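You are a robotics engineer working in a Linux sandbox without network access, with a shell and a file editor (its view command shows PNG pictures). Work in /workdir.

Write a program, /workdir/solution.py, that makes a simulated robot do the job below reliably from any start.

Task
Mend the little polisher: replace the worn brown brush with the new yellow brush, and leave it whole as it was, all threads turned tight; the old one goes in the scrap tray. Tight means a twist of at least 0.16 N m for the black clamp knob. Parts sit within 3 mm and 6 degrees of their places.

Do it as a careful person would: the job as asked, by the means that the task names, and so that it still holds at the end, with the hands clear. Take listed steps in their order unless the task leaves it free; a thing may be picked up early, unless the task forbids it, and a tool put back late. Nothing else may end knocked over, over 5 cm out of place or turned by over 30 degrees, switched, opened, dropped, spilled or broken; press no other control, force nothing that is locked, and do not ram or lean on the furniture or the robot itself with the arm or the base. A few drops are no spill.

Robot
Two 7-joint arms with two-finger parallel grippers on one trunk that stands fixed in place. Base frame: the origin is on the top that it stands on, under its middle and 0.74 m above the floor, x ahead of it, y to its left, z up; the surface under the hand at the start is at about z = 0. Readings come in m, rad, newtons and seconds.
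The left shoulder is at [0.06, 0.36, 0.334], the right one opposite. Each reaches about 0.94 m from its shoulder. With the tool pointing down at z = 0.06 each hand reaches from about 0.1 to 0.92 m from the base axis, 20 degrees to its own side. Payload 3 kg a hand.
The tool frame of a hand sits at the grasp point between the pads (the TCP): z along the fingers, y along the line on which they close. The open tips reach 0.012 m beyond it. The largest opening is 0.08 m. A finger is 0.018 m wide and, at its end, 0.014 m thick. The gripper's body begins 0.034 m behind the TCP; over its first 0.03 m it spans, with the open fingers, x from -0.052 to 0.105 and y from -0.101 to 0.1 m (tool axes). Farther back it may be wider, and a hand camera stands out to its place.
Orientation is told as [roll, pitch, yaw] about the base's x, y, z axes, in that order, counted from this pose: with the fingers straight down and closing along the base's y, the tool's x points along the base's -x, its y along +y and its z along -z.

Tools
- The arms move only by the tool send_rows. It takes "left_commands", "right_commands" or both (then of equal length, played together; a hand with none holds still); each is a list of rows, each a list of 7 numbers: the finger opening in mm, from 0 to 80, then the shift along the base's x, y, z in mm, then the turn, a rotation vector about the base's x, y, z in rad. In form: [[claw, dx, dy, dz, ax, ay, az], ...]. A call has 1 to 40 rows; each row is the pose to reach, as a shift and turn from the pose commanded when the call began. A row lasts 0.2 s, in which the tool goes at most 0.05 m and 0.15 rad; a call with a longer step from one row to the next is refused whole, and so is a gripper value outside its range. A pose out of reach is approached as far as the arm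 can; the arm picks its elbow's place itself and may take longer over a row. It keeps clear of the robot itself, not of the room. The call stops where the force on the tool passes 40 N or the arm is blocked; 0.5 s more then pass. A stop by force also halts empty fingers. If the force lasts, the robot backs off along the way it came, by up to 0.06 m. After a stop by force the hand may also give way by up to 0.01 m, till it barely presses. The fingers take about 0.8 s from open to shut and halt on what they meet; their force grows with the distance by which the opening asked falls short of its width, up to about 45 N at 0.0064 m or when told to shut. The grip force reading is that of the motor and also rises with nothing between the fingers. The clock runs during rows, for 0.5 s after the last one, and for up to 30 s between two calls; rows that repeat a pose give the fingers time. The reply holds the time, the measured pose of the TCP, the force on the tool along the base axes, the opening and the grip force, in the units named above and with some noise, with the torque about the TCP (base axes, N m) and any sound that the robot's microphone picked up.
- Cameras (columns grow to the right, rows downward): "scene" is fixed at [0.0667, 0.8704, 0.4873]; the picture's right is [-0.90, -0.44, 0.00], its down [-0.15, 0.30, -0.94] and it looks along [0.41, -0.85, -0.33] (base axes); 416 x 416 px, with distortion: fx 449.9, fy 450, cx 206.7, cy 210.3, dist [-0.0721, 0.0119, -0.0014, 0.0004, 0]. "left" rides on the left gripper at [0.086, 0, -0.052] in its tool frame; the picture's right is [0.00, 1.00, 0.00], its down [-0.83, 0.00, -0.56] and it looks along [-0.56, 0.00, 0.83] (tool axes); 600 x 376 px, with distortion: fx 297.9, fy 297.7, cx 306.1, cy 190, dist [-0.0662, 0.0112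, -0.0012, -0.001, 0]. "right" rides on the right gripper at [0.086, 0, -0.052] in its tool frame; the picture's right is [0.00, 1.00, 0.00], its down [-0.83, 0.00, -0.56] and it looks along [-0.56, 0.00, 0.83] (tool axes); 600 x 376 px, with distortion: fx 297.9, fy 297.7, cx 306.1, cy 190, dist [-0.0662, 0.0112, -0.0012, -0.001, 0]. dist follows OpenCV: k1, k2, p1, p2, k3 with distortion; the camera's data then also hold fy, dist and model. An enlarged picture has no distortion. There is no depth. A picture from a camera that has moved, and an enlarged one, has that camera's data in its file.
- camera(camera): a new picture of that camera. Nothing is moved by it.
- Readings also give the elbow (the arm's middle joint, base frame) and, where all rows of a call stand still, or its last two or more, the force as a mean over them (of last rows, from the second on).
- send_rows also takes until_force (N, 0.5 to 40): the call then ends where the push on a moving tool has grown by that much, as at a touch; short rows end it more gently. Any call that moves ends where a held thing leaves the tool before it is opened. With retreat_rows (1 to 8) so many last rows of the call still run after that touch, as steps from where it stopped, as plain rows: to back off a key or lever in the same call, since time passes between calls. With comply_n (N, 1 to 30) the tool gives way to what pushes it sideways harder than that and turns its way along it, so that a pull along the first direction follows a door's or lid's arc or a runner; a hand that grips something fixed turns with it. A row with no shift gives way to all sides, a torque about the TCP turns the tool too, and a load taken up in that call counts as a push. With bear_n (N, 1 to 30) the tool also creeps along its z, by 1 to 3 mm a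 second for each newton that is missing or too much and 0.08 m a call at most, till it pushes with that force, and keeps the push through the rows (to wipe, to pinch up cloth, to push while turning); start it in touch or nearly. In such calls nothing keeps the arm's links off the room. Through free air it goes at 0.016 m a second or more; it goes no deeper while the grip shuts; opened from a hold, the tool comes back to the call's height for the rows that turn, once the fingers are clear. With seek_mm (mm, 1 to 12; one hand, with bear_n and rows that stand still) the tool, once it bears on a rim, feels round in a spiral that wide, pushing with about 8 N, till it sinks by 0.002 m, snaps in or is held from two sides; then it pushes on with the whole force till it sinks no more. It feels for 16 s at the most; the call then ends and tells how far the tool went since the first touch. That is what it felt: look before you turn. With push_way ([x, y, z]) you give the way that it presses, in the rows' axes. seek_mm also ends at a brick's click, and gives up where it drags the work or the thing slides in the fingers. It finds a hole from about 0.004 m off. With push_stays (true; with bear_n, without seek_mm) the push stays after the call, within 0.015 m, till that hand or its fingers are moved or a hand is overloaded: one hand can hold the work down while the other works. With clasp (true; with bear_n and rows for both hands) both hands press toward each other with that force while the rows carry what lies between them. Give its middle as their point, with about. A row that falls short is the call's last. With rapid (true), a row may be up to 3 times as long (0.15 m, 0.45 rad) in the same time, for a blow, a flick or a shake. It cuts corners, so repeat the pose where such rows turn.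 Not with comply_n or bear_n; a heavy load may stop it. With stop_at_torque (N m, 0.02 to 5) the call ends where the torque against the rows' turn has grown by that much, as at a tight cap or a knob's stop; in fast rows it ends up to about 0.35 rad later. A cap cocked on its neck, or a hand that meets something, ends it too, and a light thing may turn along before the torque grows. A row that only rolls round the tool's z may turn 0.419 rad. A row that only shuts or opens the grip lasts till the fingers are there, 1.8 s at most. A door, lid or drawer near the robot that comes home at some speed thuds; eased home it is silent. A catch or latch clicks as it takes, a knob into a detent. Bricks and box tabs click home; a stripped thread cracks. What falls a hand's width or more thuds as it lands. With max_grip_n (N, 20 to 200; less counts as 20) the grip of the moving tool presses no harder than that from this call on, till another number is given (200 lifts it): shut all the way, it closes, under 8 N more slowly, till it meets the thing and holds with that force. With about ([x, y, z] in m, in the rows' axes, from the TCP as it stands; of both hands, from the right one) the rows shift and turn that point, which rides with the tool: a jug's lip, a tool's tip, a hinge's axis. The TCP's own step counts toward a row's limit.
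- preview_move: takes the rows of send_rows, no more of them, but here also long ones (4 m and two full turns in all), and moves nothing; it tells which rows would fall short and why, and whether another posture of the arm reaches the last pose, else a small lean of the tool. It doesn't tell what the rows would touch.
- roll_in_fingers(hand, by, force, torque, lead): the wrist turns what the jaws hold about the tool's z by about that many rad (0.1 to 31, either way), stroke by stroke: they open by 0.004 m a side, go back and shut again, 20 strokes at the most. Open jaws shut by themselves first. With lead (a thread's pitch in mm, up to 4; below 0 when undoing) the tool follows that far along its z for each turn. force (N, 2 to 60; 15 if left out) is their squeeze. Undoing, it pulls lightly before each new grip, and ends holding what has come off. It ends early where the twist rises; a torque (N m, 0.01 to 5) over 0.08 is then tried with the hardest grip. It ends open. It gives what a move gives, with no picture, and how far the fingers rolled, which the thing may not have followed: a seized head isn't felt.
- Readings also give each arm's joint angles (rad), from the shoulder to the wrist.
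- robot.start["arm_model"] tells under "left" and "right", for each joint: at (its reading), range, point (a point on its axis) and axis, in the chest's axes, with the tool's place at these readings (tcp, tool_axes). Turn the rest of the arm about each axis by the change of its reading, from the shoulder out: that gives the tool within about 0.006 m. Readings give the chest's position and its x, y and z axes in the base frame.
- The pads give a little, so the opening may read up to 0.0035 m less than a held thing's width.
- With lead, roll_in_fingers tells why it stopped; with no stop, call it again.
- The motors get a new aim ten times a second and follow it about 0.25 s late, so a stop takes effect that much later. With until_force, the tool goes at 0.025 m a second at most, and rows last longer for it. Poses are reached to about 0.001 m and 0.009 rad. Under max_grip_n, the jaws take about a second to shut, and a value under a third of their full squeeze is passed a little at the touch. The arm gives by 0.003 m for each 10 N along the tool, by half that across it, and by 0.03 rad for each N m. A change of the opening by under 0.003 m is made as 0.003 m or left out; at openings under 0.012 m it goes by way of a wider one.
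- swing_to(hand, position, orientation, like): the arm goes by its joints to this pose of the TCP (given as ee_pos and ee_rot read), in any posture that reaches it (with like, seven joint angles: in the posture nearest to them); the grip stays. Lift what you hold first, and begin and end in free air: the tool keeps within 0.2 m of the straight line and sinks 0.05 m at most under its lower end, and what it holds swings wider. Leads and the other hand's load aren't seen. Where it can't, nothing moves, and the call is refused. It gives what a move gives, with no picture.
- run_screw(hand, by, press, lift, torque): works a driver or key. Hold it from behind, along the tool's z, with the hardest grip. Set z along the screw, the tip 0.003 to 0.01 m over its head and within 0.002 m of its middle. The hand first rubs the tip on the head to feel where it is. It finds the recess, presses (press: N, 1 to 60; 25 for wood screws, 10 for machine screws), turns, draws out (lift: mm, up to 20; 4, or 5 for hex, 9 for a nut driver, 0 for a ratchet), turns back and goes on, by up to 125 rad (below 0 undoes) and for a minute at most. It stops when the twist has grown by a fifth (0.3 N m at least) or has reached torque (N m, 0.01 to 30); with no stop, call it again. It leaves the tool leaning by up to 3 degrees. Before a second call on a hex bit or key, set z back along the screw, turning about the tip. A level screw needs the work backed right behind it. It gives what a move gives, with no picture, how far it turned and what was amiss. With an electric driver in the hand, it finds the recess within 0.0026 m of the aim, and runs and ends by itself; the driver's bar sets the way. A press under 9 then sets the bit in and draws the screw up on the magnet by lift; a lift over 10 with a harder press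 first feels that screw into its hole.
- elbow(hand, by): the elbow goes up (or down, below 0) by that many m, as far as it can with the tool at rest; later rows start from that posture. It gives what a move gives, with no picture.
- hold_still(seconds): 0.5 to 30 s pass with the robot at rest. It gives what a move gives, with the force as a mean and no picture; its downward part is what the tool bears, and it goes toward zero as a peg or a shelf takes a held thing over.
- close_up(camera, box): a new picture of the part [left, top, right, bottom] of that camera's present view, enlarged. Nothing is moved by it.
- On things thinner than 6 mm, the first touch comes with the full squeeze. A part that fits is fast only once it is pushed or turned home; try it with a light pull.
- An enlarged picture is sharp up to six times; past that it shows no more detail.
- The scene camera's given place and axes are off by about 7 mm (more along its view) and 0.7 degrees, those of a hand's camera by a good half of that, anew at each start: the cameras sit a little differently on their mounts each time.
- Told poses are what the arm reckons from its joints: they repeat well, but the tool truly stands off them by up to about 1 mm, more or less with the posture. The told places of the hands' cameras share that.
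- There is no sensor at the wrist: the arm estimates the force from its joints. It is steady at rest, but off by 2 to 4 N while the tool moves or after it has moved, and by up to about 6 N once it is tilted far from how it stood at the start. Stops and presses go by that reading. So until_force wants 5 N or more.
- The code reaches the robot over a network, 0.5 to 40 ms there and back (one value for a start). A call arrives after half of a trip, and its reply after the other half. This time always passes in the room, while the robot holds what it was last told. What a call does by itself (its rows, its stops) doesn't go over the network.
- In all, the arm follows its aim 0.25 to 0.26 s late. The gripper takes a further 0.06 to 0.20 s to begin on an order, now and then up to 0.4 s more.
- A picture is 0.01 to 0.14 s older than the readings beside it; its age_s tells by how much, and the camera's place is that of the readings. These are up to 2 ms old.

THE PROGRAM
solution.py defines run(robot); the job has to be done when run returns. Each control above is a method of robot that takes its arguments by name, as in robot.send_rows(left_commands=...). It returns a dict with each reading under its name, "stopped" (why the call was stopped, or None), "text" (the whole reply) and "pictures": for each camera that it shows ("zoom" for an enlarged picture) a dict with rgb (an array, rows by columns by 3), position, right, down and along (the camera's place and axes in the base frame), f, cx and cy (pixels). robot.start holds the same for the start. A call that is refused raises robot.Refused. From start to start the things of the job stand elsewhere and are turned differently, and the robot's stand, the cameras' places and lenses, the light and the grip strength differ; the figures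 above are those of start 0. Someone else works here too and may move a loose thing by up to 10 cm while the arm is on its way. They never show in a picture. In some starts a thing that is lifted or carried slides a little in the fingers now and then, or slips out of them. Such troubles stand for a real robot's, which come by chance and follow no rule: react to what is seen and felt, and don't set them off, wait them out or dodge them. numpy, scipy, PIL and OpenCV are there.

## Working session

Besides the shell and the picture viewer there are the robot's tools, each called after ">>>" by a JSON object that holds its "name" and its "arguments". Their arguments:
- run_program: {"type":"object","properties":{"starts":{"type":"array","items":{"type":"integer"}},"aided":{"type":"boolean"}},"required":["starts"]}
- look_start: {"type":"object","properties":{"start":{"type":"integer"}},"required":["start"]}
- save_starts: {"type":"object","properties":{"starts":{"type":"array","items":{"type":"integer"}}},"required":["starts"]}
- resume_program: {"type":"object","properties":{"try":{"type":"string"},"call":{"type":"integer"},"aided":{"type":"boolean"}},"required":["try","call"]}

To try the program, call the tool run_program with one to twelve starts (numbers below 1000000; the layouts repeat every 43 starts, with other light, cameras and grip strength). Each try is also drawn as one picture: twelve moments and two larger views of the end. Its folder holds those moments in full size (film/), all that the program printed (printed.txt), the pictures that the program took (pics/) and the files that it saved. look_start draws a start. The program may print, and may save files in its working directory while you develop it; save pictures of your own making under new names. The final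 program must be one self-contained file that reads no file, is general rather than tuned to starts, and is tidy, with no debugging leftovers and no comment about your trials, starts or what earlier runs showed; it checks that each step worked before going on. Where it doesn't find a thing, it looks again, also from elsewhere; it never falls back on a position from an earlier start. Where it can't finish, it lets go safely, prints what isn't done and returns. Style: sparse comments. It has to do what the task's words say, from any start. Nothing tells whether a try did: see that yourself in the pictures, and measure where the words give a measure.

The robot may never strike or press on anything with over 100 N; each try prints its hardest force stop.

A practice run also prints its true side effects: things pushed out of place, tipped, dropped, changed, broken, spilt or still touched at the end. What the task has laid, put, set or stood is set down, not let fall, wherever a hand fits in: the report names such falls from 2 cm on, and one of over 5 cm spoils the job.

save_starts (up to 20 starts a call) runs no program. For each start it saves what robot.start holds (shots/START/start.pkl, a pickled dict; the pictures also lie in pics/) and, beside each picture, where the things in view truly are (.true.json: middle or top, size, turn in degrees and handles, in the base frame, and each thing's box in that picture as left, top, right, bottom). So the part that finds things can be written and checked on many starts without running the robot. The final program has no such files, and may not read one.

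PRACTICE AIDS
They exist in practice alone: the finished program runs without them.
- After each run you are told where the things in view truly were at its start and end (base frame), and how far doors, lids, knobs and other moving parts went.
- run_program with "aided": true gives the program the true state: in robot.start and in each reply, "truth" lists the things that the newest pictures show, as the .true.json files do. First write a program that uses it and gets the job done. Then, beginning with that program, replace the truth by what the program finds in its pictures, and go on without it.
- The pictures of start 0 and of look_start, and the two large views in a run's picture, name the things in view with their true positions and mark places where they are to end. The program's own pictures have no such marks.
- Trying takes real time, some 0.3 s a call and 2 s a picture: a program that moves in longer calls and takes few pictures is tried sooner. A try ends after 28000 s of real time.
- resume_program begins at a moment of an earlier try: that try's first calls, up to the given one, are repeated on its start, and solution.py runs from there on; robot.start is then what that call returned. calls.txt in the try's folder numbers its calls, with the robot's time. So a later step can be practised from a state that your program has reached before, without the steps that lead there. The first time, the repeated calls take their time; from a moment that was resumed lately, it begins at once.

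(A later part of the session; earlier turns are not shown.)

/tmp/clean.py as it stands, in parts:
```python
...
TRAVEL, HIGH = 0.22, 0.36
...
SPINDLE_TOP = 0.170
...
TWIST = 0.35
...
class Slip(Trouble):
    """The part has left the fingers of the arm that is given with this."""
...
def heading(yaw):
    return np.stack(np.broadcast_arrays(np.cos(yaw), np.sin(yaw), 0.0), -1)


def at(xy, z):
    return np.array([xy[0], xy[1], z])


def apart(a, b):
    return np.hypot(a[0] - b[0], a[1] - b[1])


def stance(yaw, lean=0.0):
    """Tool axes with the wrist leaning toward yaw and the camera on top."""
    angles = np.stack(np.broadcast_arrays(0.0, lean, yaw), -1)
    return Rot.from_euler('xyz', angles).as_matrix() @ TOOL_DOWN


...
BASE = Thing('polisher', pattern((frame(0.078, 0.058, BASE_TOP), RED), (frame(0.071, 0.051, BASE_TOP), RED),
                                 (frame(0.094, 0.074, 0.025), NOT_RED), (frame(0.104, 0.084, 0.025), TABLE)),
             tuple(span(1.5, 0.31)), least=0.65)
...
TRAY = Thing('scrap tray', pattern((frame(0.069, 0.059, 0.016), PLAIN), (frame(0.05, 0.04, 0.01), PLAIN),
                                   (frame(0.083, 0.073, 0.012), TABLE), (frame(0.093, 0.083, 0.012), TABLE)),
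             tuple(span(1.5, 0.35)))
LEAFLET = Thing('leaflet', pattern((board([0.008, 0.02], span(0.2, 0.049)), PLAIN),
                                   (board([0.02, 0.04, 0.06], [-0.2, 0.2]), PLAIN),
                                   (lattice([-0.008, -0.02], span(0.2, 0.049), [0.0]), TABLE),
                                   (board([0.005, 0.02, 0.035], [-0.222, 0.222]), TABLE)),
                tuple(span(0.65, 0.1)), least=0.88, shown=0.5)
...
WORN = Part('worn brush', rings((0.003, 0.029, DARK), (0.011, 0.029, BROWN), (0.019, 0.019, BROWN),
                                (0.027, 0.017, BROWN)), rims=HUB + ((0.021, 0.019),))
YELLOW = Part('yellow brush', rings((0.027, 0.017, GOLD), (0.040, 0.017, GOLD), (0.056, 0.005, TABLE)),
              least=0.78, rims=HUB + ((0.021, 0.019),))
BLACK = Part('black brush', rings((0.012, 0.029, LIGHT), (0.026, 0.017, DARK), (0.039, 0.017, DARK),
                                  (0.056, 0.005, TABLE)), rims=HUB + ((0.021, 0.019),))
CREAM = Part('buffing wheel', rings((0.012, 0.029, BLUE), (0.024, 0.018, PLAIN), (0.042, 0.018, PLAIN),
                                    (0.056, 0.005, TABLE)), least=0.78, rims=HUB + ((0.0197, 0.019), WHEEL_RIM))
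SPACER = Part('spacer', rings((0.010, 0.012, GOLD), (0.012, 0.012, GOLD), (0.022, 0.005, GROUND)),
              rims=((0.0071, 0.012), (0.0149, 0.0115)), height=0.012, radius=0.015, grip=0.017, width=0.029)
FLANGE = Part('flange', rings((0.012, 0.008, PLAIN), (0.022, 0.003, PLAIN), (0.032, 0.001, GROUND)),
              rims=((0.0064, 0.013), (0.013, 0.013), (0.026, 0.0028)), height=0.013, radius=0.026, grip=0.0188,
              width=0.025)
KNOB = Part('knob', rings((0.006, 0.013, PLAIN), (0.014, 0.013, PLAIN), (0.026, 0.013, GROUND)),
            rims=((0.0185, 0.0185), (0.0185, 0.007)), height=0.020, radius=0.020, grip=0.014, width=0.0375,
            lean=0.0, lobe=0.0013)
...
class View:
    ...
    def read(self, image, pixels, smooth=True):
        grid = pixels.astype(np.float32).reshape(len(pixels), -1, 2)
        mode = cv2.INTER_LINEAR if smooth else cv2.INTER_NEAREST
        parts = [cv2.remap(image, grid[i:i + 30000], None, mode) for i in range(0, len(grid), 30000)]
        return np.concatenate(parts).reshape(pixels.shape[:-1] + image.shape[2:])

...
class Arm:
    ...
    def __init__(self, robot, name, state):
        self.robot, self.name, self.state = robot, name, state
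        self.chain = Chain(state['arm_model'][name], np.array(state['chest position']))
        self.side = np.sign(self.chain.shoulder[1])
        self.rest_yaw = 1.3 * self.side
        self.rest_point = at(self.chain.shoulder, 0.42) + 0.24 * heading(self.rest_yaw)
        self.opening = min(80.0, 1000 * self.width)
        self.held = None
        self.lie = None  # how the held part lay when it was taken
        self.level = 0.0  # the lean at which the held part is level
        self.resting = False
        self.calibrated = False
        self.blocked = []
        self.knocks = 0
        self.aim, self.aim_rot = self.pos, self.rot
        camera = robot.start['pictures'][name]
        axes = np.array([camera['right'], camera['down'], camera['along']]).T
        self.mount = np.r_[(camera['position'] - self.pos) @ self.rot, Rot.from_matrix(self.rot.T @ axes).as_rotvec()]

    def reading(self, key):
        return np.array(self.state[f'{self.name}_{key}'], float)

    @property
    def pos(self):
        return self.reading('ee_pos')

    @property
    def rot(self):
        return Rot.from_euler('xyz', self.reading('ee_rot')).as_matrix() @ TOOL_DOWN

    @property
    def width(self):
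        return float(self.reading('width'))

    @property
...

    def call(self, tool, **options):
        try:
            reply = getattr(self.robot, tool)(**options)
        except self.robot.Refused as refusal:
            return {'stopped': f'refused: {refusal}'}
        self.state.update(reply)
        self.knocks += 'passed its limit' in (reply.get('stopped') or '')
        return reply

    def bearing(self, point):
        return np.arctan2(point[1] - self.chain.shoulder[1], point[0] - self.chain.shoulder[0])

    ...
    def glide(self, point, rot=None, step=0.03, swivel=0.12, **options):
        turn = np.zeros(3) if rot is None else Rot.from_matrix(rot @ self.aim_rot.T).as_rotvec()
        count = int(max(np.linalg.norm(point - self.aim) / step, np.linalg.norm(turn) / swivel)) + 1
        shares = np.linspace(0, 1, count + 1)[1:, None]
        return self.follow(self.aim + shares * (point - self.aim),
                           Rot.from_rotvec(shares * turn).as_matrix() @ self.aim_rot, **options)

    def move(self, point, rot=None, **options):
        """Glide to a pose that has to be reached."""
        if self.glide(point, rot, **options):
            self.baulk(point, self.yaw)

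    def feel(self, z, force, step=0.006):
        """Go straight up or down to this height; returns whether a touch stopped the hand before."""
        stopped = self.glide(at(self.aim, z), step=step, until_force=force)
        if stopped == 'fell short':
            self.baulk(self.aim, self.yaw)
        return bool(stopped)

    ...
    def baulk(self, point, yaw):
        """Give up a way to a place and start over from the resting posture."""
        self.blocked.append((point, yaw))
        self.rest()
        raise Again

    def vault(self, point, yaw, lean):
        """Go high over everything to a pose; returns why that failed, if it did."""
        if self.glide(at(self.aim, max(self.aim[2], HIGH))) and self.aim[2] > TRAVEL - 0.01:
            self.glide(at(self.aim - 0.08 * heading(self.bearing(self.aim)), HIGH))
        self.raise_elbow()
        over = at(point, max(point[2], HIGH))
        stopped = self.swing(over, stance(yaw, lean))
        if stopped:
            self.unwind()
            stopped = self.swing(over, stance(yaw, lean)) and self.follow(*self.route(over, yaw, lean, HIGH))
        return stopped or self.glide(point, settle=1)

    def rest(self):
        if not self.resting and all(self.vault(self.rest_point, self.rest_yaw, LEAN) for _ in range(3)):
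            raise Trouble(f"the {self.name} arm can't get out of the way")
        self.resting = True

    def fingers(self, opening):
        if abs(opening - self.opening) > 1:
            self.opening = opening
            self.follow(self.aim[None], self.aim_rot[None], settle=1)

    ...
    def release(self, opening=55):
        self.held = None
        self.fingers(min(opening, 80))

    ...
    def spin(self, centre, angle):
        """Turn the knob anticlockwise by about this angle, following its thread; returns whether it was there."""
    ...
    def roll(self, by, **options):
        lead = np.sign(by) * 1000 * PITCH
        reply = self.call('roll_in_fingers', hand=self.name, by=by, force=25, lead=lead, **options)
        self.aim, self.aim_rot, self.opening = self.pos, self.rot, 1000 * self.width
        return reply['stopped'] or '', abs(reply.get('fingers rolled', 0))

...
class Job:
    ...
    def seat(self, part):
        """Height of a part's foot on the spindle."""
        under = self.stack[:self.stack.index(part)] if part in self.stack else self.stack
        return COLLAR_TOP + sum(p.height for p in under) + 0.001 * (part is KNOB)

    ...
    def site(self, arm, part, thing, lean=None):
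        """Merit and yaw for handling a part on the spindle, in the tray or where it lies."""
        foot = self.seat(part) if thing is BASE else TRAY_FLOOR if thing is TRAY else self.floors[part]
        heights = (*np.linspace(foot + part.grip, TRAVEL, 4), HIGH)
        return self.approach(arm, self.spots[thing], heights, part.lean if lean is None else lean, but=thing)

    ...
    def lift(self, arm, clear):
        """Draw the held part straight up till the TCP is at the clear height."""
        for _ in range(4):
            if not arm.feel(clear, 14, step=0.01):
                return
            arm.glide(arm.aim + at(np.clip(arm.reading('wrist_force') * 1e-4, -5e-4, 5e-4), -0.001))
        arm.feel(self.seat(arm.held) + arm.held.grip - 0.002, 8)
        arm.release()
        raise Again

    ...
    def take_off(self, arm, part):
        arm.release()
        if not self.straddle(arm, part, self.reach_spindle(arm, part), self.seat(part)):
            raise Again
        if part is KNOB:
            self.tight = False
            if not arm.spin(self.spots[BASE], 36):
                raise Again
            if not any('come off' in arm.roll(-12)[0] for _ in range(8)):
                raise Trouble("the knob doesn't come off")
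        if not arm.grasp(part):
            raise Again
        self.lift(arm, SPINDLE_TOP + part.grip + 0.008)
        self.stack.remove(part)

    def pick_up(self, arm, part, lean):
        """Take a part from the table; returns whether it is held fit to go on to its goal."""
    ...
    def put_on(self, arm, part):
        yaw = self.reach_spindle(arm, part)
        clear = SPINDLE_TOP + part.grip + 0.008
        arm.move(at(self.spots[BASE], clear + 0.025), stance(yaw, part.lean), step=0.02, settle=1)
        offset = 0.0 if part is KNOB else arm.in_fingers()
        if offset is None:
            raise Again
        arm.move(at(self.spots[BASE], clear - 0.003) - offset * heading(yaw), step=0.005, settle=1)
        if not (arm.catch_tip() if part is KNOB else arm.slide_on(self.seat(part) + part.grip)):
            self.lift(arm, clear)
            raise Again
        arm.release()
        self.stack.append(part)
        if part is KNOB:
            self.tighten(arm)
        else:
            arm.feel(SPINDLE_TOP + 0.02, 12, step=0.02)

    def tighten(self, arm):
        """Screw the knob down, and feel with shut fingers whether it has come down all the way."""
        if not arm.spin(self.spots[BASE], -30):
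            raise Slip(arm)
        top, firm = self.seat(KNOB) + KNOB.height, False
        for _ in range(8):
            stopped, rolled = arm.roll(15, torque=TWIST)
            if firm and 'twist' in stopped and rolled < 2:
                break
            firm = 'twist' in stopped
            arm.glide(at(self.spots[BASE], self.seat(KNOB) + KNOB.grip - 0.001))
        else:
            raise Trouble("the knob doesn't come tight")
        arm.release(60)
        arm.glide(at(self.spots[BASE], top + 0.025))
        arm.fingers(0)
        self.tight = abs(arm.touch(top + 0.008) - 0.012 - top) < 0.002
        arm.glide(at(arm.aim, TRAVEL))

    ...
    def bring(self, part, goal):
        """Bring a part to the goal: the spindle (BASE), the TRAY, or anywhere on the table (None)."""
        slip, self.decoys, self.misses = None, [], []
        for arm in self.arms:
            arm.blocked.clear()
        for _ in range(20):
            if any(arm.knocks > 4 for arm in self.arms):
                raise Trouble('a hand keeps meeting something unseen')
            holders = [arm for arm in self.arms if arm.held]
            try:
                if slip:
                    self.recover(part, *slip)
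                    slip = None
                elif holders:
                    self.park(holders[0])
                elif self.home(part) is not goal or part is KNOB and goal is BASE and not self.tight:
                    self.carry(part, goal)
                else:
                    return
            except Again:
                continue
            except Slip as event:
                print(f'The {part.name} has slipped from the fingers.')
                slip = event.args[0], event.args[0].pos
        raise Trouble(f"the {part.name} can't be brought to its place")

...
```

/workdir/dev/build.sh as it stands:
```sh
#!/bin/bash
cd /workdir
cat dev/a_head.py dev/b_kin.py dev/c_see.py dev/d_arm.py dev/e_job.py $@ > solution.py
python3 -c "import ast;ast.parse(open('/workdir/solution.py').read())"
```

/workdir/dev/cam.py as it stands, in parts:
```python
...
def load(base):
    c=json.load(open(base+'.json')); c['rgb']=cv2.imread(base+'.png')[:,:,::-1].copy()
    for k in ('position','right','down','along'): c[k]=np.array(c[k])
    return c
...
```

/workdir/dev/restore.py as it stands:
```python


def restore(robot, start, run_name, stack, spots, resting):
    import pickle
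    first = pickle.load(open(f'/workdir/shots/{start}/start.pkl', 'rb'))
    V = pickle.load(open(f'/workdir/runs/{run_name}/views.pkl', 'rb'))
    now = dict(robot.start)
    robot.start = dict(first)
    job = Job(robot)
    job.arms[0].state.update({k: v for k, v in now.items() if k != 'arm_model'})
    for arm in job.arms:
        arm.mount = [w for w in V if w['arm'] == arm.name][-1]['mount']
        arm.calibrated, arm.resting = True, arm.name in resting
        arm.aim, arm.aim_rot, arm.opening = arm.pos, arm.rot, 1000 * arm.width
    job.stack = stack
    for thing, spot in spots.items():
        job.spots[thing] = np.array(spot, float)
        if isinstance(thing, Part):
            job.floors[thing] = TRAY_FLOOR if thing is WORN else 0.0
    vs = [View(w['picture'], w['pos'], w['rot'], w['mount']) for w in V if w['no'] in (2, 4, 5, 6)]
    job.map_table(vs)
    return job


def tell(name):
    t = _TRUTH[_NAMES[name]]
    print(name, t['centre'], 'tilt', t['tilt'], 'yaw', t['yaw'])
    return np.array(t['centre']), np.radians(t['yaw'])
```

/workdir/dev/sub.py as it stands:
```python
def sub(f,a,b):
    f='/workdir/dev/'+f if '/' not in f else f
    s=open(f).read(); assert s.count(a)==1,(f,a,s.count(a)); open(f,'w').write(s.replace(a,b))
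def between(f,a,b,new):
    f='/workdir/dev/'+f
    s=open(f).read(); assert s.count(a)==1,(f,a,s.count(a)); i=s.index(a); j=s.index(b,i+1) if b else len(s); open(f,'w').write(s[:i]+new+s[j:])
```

```bash
cd /workdir; cat dev/b_kin.py; cat > /tmp/x2.py <<'EOF'


def _run(robot):
    job = restore(robot, 37, '069_start21537', [YELLOW, SPACER, BLACK, CREAM, FLANGE, KNOB], {BASE: (0.213, -0.215, 0.59), TRAY: (0.16, 0.035, 1.56),
        LEAFLET: (0.3895, -0.2477, 0.017), WORN: (0.16, 0.035, 0)}, ('right',))
    arm = job.arms[0]
    out = open('out.txt', 'w')
    def say(*a):
        print(*a, file=out, flush=True)
    job.spots[BASE][:2] = arm.pos[:2]
    say('site', job.site(arm, KNOB, BASE), 'bearing', arm.bearing(arm.pos), 'now', arm.yaw, arm.reading('joint angles'), arm.reading('elbow'))
    say(arm.roll(15, torque=TWIST), arm.yaw, arm.reading('joint angles'), arm.reading('elbow'))
    say('right', job.arms[1].reading('joint angles'))
    arm.release(60)
    for turn in (0, -0.4, 0.4, -0.8, 0.8, -1.2, 1.2, -1.6):
        rows = [[60, 0, 0, 0, 0, 0, turn]] + [[60, 0, 0, dz, 0, 0, turn] for dz in (10, 30, 50, 100, 190)]
        say('turn', turn, robot.preview_move(left_commands=rows)['text'][:700])
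    robot.camera(camera='scene')
    r = robot.send_rows(left_commands=[[60, 0, 0, 15, 0, 0, 0], [60, 0, 0, 30, 0, 0, 0]])
    say(r['text'])
    r = robot.elbow(hand='left', by=0.2)
    say(r['text'])
    r = robot.send_rows(left_commands=[[60, 0, 0, 15, 0, 0, 0], [60, 0, 0, 30, 0, 0, 0]])
    say(r['text'])
EOF
dev/build.sh dev/debug.py dev/restore.py /tmp/x2.py
```

```text
class Chain:
    """Kinematics of one arm, for many postures at once."""

    def __init__(self, model, chest):
        self.zero = np.array(model['at'])
        self.low, self.high = np.array(model['range']).T
        self.point = np.array(model['point']) + chest
        self.axis = np.array(model['axis'])
        self.axis /= np.linalg.norm(self.axis, axis=1)[:, None]
        self.tcp = np.array(model['tcp']) + chest
        self.tool = Rot.from_matrix(np.array(model['tool_axes']).T).as_matrix()
        self.shoulder = self.point[0]
        self.mirror = np.sign(self.axis[0, 2])

    def forward(self, q):
        R = np.tile(np.eye(3), (len(q), 1, 1))
        t = np.zeros((len(q), 3))
        points, axes = [], []
        for j in range(7):
            points.append(R @ self.point[j] + t)
            axes.append(R @ self.axis[j])
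            R = R @ Rot.from_rotvec(np.outer(q[:, j] - self.zero[j], self.axis[j])).as_matrix()
            t = points[-1] - R @ self.point[j]
        return R @ self.tcp + t, R @ self.tool, np.stack(points, 1), np.stack(axes, 1)

    def inverse(self, p, R):
        """Postures with the elbow straight up, and how far each stays from the joints' limits."""
        out = p - 0.21 * R[:, :, 2] - self.shoulder
        bearing = np.arctan2(out[:, 1], out[:, 0])
        yaw = np.arctan2(-R[:, 0, 1], R[:, 1, 1])
        middle = (self.low[6] + self.high[6]) / 2
        q = np.tile([0, 0, 0, 2.1, 0, 1.1, 0], (len(p), 1))
        q[:, 0] = self.mirror * bearing
        q[:, 6] = middle + wrap(self.mirror * (bearing - yaw) - middle)
        free = [0, 1, 3, 4, 5, 6]
        for _ in range(20):
            tcp, tool, points, axes = self.forward(q)
            miss = np.c_[p - tcp, 0.3 * Rot.from_matrix(R @ tool.transpose(0, 2, 1)).as_rotvec()]
            J = np.concatenate([np.cross(axes, tcp[:, None] - points), 0.3 * axes], 2)[:, free]
            step = np.linalg.solve(J @ J.transpose(0, 2, 1) + 1e-4 * np.eye(6), J @ miss[..., None])[..., 0]
            q[:, free] += step / np.maximum(1, np.abs(step).max(1) / 0.4)[:, None]
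            q = np.clip(q, self.low, self.high)
        slack = np.minimum(q - self.low, self.high - q).min(1)
        slack = np.minimum(slack, 0.4 * (q[:, 3] - 0.6))
        return q, np.where(np.linalg.norm(miss, axis=1) < 0.002, slack, -1.0)

    def balls(self, q):
        """Centres and radii of balls that cover the hand, the wrist and the forearm."""
        tcp, tool, points, _ = self.forward(q)
        hand = tcp[:, None] + HAND_BALLS[:, :3] @ tool.transpose(0, 2, 1)
        shares = np.linspace(0, 1, 6)[:, None]
        arm = points[:, 4:5] * (1 - shares) + points[:, 3:4] * shares
        return np.concatenate([hand, arm], 1), np.r_[HAND_BALLS[:, 3], np.full(6, 0.08)]
```

>>> {"name": "resume_program", "arguments": {"try": "072_start25837", "call": 392, "aided": true}}

```text
start 25837: the program ran to its end; ended at 838 s after 14 calls; force stops 0; side effects: none; picture: runs/074_start25837/film.png
truly, at the start (base frame, m): little polisher middle [0.213, -0.215, 0.085], turned -146.0 degrees; new yellow brush middle [0.104, -0.509, 0.015], turned 71.0 degrees; black shine brush middle [0.213, -0.215, 0.102], turned -146.0 degrees; cream buffing wheel middle [0.213, -0.215, 0.131], turned -146.0 degrees; steel flange middle [0.213, -0.215, 0.152], turned -146.0 degrees; black clamp knob middle [0.213, -0.215, 0.169], turned -146.0 degrees; worn brown brush middle [0.213, -0.215, 0.061], turned -146.0 degrees; scrap tray top [0.16, 0.035, 0.004], turned -90.0 degrees; polisher leaflet middle [0.486, -0.246, 0.133], turned -89.0 degrees
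truly, at the end (base frame, m): little polisher middle [0.213, -0.211, 0.085], turned -143.0 degrees; new yellow brush middle [0.213, -0.21, 0.061], turned -172.0 degrees; black shine brush middle [0.213, -0.211, 0.102], turned 160.0 degrees; cream buffing wheel middle [0.213, -0.211, 0.131], turned -176.0 degrees; steel flange middle [0.213, -0.21, 0.152], turned -21.0 degrees; black clamp knob middle [0.213, -0.211, 0.169], turned -133.0 degrees; worn brown brush middle [0.156, 0.036, 0.019], turned 134.0 degrees; scrap tray top [0.16, 0.035, 0.004], turned -90.0 degrees; polisher leaflet middle [0.486, -0.246, 0.133], turned -89.0 degrees; scrap tray middle [0.16, 0.035, 0.011], turned -90.0 degrees
calls 2 pics 0 time 835.0 cpu 1
```

```bash
cd /workdir; grep -v "^right_\|^chest\|moment\|grasp_force" runs/074_start25837/out.txt | cut -c1-420; ls runs/074_start25837/pics
```

```text
site (np.float64(1.2525517615269088), np.float64(-1.4603357186847736)) bearing -1.3103357186847737 now 2.9530149999824986 [ 0.478  0.51   0.878  2.037 -0.538  0.838 -1.663] [0.2089 0.211  0.584 ]
('the twist at the wrist rose to the torque asked for', 0.017) 2.829 [ 0.461  0.52   0.895  2.039 -0.559  0.838 -1.773] [0.2119 0.213  0.5831]
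right [-1.33  -0.466  0.024  2.311  0.005  2.08  -0.016]
turn 0 left hand would fall short: row 2, 3, 4, 5, 6 (row 2: the arm would meet the other arm; short by 0.008 m and 0.0 rad; no clear posture reaches the last pose from here; it does with the tool turned by [-0.227, -0.122, 0.0] rad about the base axes)
turn -0.4 left hand would fall short: row 2, 3, 4, 5, 6 (row 2: the arm would meet the other arm; short by 0.005 m and 0.0 rad; no clear posture reaches the last pose from here; it does with the tool turned by [-0.262, -0.017, 0.0] rad about the base axes)
turn 0.4 left hand would fall short: row 3, 4, 5, 6 (row 3: the arm would meet the other arm; short by 0.013 m and 0.0 rad; another posture of the arm reaches the last pose)
turn -0.8 left hand would fall short: row 3, 4, 5, 6 (row 3: the arm would meet the other arm; short by 0.021 m and 0.0 rad; another posture of the arm reaches the last pose)
turn 0.8 every row is in reach
turn -1.2 left hand would fall short: row 6 (row 6: the arm would meet the other arm; short by 0.089 m and 0.0 rad; another posture of the arm reaches the last pose)
turn 1.2 every row is in reach
turn -1.6 left hand would fall short: row 4, 5, 6 (row 4: the arm would meet the other arm; short by 0.004 m and 0.0 rad; another posture of the arm reaches the last pose)
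time_s: 835.8
left_ee_pos: [0.2126, -0.2108, 0.1745]
left_ee_rot: [0.0, 0.009, 2.829]
left_wrist_force: [-0.9, -0.2, -0.5]
left_width: 0.0582
left_joint angles: [0.456, 0.515, 0.901, 2.037, -0.553, 0.843, -1.777]
left_elbow: [0.2109, 0.2141, 0.5841]
left hand out of reach, approached as far as the arm can: row 1 (row 1: the arm would meet the other arm; short by 0.012 m and 0.0 rad)
left joints allow a turn about the tool's z of: [2.094, -4.189]
time_s: 837.0
left_ee_pos: [0.2131, -0.2106, 0.1744]
left_ee_rot: [0.0, 0.007, 2.829]
left_wrist_force: [0.2, -0.7, 0.8]
left_width: 0.0582
left_joint angles: [0.744, 0.393, 0.586, 2.056, -0.316, 0.775, -1.93]
left_elbow: [0.165, 0.2019, 0.6]
left hand out of reach, approached as far as the arm can: row 1
time_s: 837.8
left_ee_pos: [0.213, -0.2107, 0.1744]
left_ee_rot: [0.0, 0.009, 2.829]
left_wrist_force: [0.1, -0.5, 0.7]
left_width: 0.0582
left_joint angles: [0.744, 0.393, 0.586, 2.054, -0.318, 0.775, -1.929]
left_elbow: [0.165, 0.201, 0.6001]
left hand out of reach, approached as far as the arm can: row 1 (row 1: the arm would meet the other arm; short by 0.015 m and 0.0 rad)
left joints allow a turn about the tool's z of: [2.094, -4.189]
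454_scene.json
454_scene.png
```

```bash
cd /workdir; awk '$2>600' runs/072_start25822/calls.txt | awk '{printf "%s:%s%s ", $1,$2,($4=="send_rows"?"":"["$4"]")} END{print ""}' | fold -w 200 | sed -n 2,7p; python3 - <<'EOF'
import json,glob,numpy as np
out=[]
for s in range(43):
    for f in glob.glob(f'/workdir/shots/{s}/pics/*.true.json')+glob.glob(f'/workdir/shots/{s}/*.true.json'):
        T=json.load(open(f)); T=T if isinstance(T,list) else T.get('things',T)
        b=[t for t in T if t['name']=='little polisher']
        if b:
            c=np.array(b[0].get('centre',b[0].get('middle')))[:2]; sd=np.sign(c[1])
            out.append((round(float(np.hypot(c[0]-0.06,abs(c[1])-0.36)),3),round(float(np.hypot(c[0]-0.127,abs(c[1])-0.341)-0.06),3),s,c.tolist())); break
print(len(out)); [print(o) for o in sorted(out)[:16]]
EOF
grep -h "roll(" runs/069*/log.txt | cut -c1-150 | head -8; grep -A2 "roll_" runs/069_start21537/q.txt | cut -c1-120 | head -20
```

```text
362:625.5 363:627.6 364:628.7 365:629.4 366:631.5 367:632.8 368:634.9 369:636.0 370:636.8 371:638.9 372:640.0 373:642.1 374:643.2 375:643.9 376:646.0 377:647.3 378:649.4 379:650.9 380:651.6 381:653.8 
382:654.9 383:657.0 384:658.1 385:658.8 386:660.9 387:662.2 388:664.5 389:665.6 390:666.7 391:721.4[roll_in_fingers] 392:722.1 393:750.1[roll_in_fingers] 394:750.8 395:764.4[roll_in_fingers] 396:765.3
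 397:766.2 398:767.5 399:768.8 400:769.9 401:771.4 402:773.3 403:774.1 404:779.8[swing_to] 405:781.5 406:781.5[camera] 407:782.9 408:783.0[camera] 409:787.9 410:790.2 411:792.6 412:793.7 413:794.5 414
:796.0 415:797.1 416:799.2 417:800.3 418:801.0 419:803.1 420:804.4 421:806.5 422:807.8 423:808.5 424:810.6 425:811.7 426:813.9 427:815.0 428:815.7 429:817.8 430:819.1 431:821.2 432:822.3 433:823.0 434
:825.1 435:826.4 436:828.5 437:829.6 438:830.4 439:832.6 440:833.9 441:836.0 442:837.3 443:838.0 444:840.1 445:841.3 446:843.4 447:844.5 448:845.2 449:847.3 450:848.6 451:850.7 452:851.8 453:852.5 454
:854.6 455:855.7 456:857.9 457:859.0 458:859.7 459:861.8 460:862.9 461:865.0 462:866.1 463:866.8 464:868.9 465:870.2 466:872.3 467:873.4 468:874.1 469:876.2 470:877.4 471:879.5 472:881.0 473:881.7 474
43
(0.211, 0.093, 37, [0.213, -0.215])
(0.211, 0.116, 3, [0.142, -0.166])
(0.22, 0.125, 20, [0.145, -0.157])
(0.226, 0.108, 22, [0.222, -0.203])
(0.236, 0.125, 1, [0.204, -0.173])
(0.242, 0.117, 23, [0.262, -0.227])
(0.269, 0.159, 4, [0.216, 0.141])
(0.269, 0.163, 8, [0.2, -0.13])
(0.272, 0.158, 18, [0.237, -0.153])
(0.276, 0.17, 11, [0.201, 0.123])
(0.28, 0.171, 41, [0.217, -0.128])
(0.285, 0.179, 13, [0.207, -0.116])
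(0.288, 0.173, 16, [0.249, -0.143])
(0.291, 0.183, 17, [0.218, -0.116])
(0.291, 0.187, 7, [0.201, 0.105])
(0.299, 0.201, 34, [0.177, 0.085])
 212.3 #135   roll(left,-12) -> (it has come off its thread and is still held,1.9200) cpu 0.0
 807.8 #438    roll(left,15) -> (the twist at the wrist rose to the torque asked for,7.3830) cpu 0.1
 821.5 #440    roll(left,15) -> (the twist at the wrist rose to the torque asked for,0.0170) cpu 0.0
 188.7 #117   roll(right,-12) -> (it has come off its thread and is still held,3.8400) cpu 0.0
 734.9 #407    roll(right,15) -> (the twist at the wrist rose to the torque asked for,7.4350) cpu 0.1
 748.9 #409    roll(right,15) -> (the twist at the wrist rose to the torque asked for,0.2090) cpu 0.0
212.3 #135 roll_ left [ 0.21 -0.21  0.18] yaw -1.34 q [ 1.75  0.36 -0.46  2.04  0.21  0.79 -0.17] elbow [0.06 0.18 0.6 ]
213.2 #136 send_ left [ 0.21 -0.21  0.18] yaw -1.34 q [ 1.75  0.36 -0.46  2.04  0.21  0.79 -0.17] elbow [0.06 0.18 0.6 ]
214.1 #137 send_ left [ 0.21 -0.21  0.19] yaw -1.34 q [ 1.75  0.34 -0.46  2.04  0.2   0.81 -0.17] elbow [0.06 0.18 0.61]
--
807.8 #438 roll_ left [ 0.21 -0.21  0.17] yaw -2.31 q [-1.52 -0.36  2.82  2.05  0.16  0.76 -1.11] elbow [0.08 0.17 0.6 ]
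808.6 #439 send_ left [ 0.21 -0.21  0.17] yaw -2.31 q [-1.52 -0.36  2.82  2.05  0.16  0.76 -1.11] elbow [0.08 0.17 0.6 ]
821.5 #440 roll_ left [ 0.21 -0.21  0.17] yaw -2.43 q [-1.5  -0.36  2.8   2.05  0.17  0.76 -1.23] elbow [0.07 0.17 0.6 ]
822.5 #441 send_ left [ 0.21 -0.21  0.17] yaw -2.43 q [-1.5  -0.36  2.8   2.05  0.17  0.76 -1.23] elbow [0.07 0.17 0.6 ]
823.4 #442 send_ left [ 0.21 -0.21  0.2 ] yaw -2.43 q [-1.36 -0.33  2.66  2.03  0.2   0.83 -1.25] elbow [0.06 0.18 0.61]
```

```bash
cd /workdir; cat > /tmp/ed.py <<'EOF'
exec(open('/workdir/dev/sub.py').read())
f='/workdir/dev/d_arm.py'
sub(f,"""        self.rest_point = at(self.chain.shoulder, 0.42) + 0.24 * heading(self.rest_yaw)
""","")
sub(f,"""    def call(self, tool, **options):""","""    @property
    def rest_point(self):
        return at(self.chain.shoulder, 0.42) + 0.24 * heading(self.rest_yaw)

    def call(self, tool, **options):""")
sub(f,"""        self.blocked.append((point, yaw))
        self.rest()""","""        self.blocked.append((point, yaw))
        if not self.held:
            self.release(max(55, self.opening))
        self.rest()""")
sub(f,"""        if self.glide(at(self.aim, max(self.aim[2], HIGH))) and self.aim[2] > TRAVEL - 0.01:
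            self.glide(at(self.aim - 0.08 * heading(self.bearing(self.aim)), HIGH))
""","""        if self.glide(at(self.aim, max(self.aim[2], HIGH))):
            # A hand that can't rise as it stands may do so nearer in, or with the wrist turned straight.
            if self.aim[2] > TRAVEL - 0.01:
                self.glide(at(self.aim - 0.08 * heading(self.bearing(self.aim)), HIGH))
            elif abs(self.lean) < 0.1:
                self.glide(at(self.aim, HIGH), stance(self.bearing(self.aim)))
""")
sub(f,"""    def fingers(self, opening):""","""    def make_room(self, point):
        \"\"\"Rest turned further back if the shoulder's housing would hinder the other hand over this point.\"\"\"
        yaw = (2.0 if apart(point, self.chain.shoulder) < 0.25 else 1.3) * self.side
        if yaw != self.rest_yaw:
            self.rest_yaw, self.resting = yaw, False

    def fingers(self, opening):""")
f='/workdir/dev/e_job.py'
sub(f,"""        \"\"\"Draw the held part straight up till the TCP is at the clear height.\"\"\"
""","""        \"\"\"Draw the held part straight up till the TCP is at the clear height; leave it on if it jams.\"\"\"
        part = arm.held
""")
sub(f,"""        arm.feel(self.seat(arm.held) + arm.held.grip - 0.002, 8)
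        arm.release()
        raise Again""","""        arm.feel(self.seat(part) + part.grip - 0.002, 8)
        arm.release()
        self.stack.append(part)
        raise Again""")
sub(f,"""        self.lift(arm, SPINDLE_TOP + part.grip + 0.008)
        self.stack.remove(part)
""","""        self.stack.remove(part)
        self.lift(arm, SPINDLE_TOP + part.grip + 0.008)
""")
sub(f,"self.tighten(arm)","self.tighten(arm, yaw)")
sub(f,"def tighten(self, arm):","def tighten(self, arm, yaw):")
sub(f,"""        arm.glide(at(self.spots[BASE], top + 0.025))
""","""        arm.glide(arm.aim, stance(yaw), swivel=0.4)
        arm.move(at(self.spots[BASE], top + 0.025))
""")
sub(f,"""            arm.blocked.clear()
""","""            arm.blocked.clear()
            arm.make_room(self.spots[BASE])
""")
EOF
python3 /tmp/ed.py; dev/build.sh; cp solution.py /tmp/clean.py; awk 'length>120' solution.py; grep -n "rest_point\|rest_yaw" solution.py dev/fake.py | cut -c1-160; sed -n 1,200p dev/fake.py | grep -n "range(43)\|argv\|def main\|Pool"; timeout 500 python3 dev/fake.py "[0]" 2>&1 | tail -3
```

```text
solution.py:572:        self.rest_yaw = 1.3 * self.side
solution.py:610:    def rest_point(self):
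solution.py:611:        return at(self.chain.shoulder, 0.42) + 0.24 * heading(self.rest_yaw)
solution.py:708:        if not self.resting and all(self.vault(self.rest_point, self.rest_yaw, LEAN) for _ in range(3)):
solution.py:715:        if yaw != self.rest_yaw:
solution.py:716:            self.rest_yaw, self.resting = yaw, False
solution.py:942:        return [*self.bodies(but), Solid(*other.chain.shoulder[:2], other.rest_yaw, 0, 0.07, 0.06, 0.75),
solution.py:943:                Solid(*other.rest_point[:2], other.rest_yaw, 0.16, 0, 0.1, 0.75, 0.39)]
dev/fake.py:39:        self.resting=False; put(self,p,Rm); ev['swing' if apart(p,self.rest_point)>0.01 else 'rest']+=1
dev/fake.py:61:        for a in s.arms: put(a,a.rest_point,stance(a.rest_yaw,LEAN)); a.resting=True
79:    seeds=eval(sys.argv[1]); ns=eval(sys.argv[2]) if len(sys.argv)>2 else range(43)
81:    with mp.Pool(mp.cpu_count(),maxtasksperchild=1) as P:
    raise value
TypeError: one.<locals>.tighten() takes 2 positional arguments but 3 were given
```

```bash
cd /workdir; cat > /tmp/ed.py <<'EOF'
exec(open('/workdir/dev/sub.py').read())
f='/workdir/dev/e_job.py'
sub(f,"self.tighten(arm, yaw)","self.tighten(arm)")
sub(f,"def tighten(self, arm, yaw):","def tighten(self, arm):")
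sub(f,"""        if not arm.spin(self.spots[BASE], -30):
            raise Slip(arm)
        top, firm = self.seat(KNOB) + KNOB.height, False
""","""        yaw, top, firm = arm.yaw, self.seat(KNOB) + KNOB.height, False
        if not arm.spin(self.spots[BASE], -30):
            raise Slip(arm)
""")
sub(f,"""            stopped, rolled = arm.roll(15, torque=TWIST)
""","""            stopped, rolled = arm.roll(15, torque=TWIST)
            arm.release(60)
            arm.glide(arm.aim, stance(yaw), swivel=0.4, settle=1)
""")
sub(f,"""        arm.release(60)
        arm.glide(arm.aim, stance(yaw), swivel=0.4)
        arm.move(""","""        arm.move(""")
EOF
python3 /tmp/ed.py; dev/build.sh; cp solution.py /tmp/clean.py; awk 'length>120' solution.py; grep -n -A22 "def tighten" solution.py; timeout 500 python3 dev/fake.py "[0]" 2>&1 | tail -3
```

```text
1401:    def tighten(self, arm):
1402-        """Screw the knob down, and feel with shut fingers whether it has come down all the way."""
1403-        yaw, top, firm = arm.yaw, self.seat(KNOB) + KNOB.height, False
1404-        if not arm.spin(self.spots[BASE], -30):
1405-            raise Slip(arm)
1406-        for _ in range(8):
1407-            stopped, rolled = arm.roll(15, torque=TWIST)
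1408-            arm.release(60)
1409-            arm.glide(arm.aim, stance(yaw), swivel=0.4, settle=1)
1410-            if firm and 'twist' in stopped and rolled < 2:
1411-                break
1412-            firm = 'twist' in stopped
1413-            arm.glide(at(self.spots[BASE], self.seat(KNOB) + KNOB.grip - 0.001))
1414-        else:
1415-            raise Trouble("the knob doesn't come tight")
1416-        arm.move(at(self.spots[BASE], top + 0.025))
1417-        arm.fingers(0)
1418-        self.tight = abs(arm.touch(top + 0.008) - 0.012 - top) < 0.002
1419-        arm.glide(at(arm.aim, TRAVEL))
1420-
1421-    def recover(self, part, arm, lost):
1422-        """Find a part that has slipped: feel for it on the spindle if it was lost there, else look for it."""
1423-        self.activate(arm)
30 0 ok | relay spacer [0.3 0. ] lean 0.4 1
{'rows': 42408, 'rest': 109, 'carry_small1': 3122, 'tray_small1': 16, 'carry_wheel1': 2743, 'tray_wheel1': 22, 'carry_wheel2': 5671, 'tray_wheel2': 82, 'carry_small2': 4420, 'tray_small2': 23, 'ok': 43, 'swing': 42}
```

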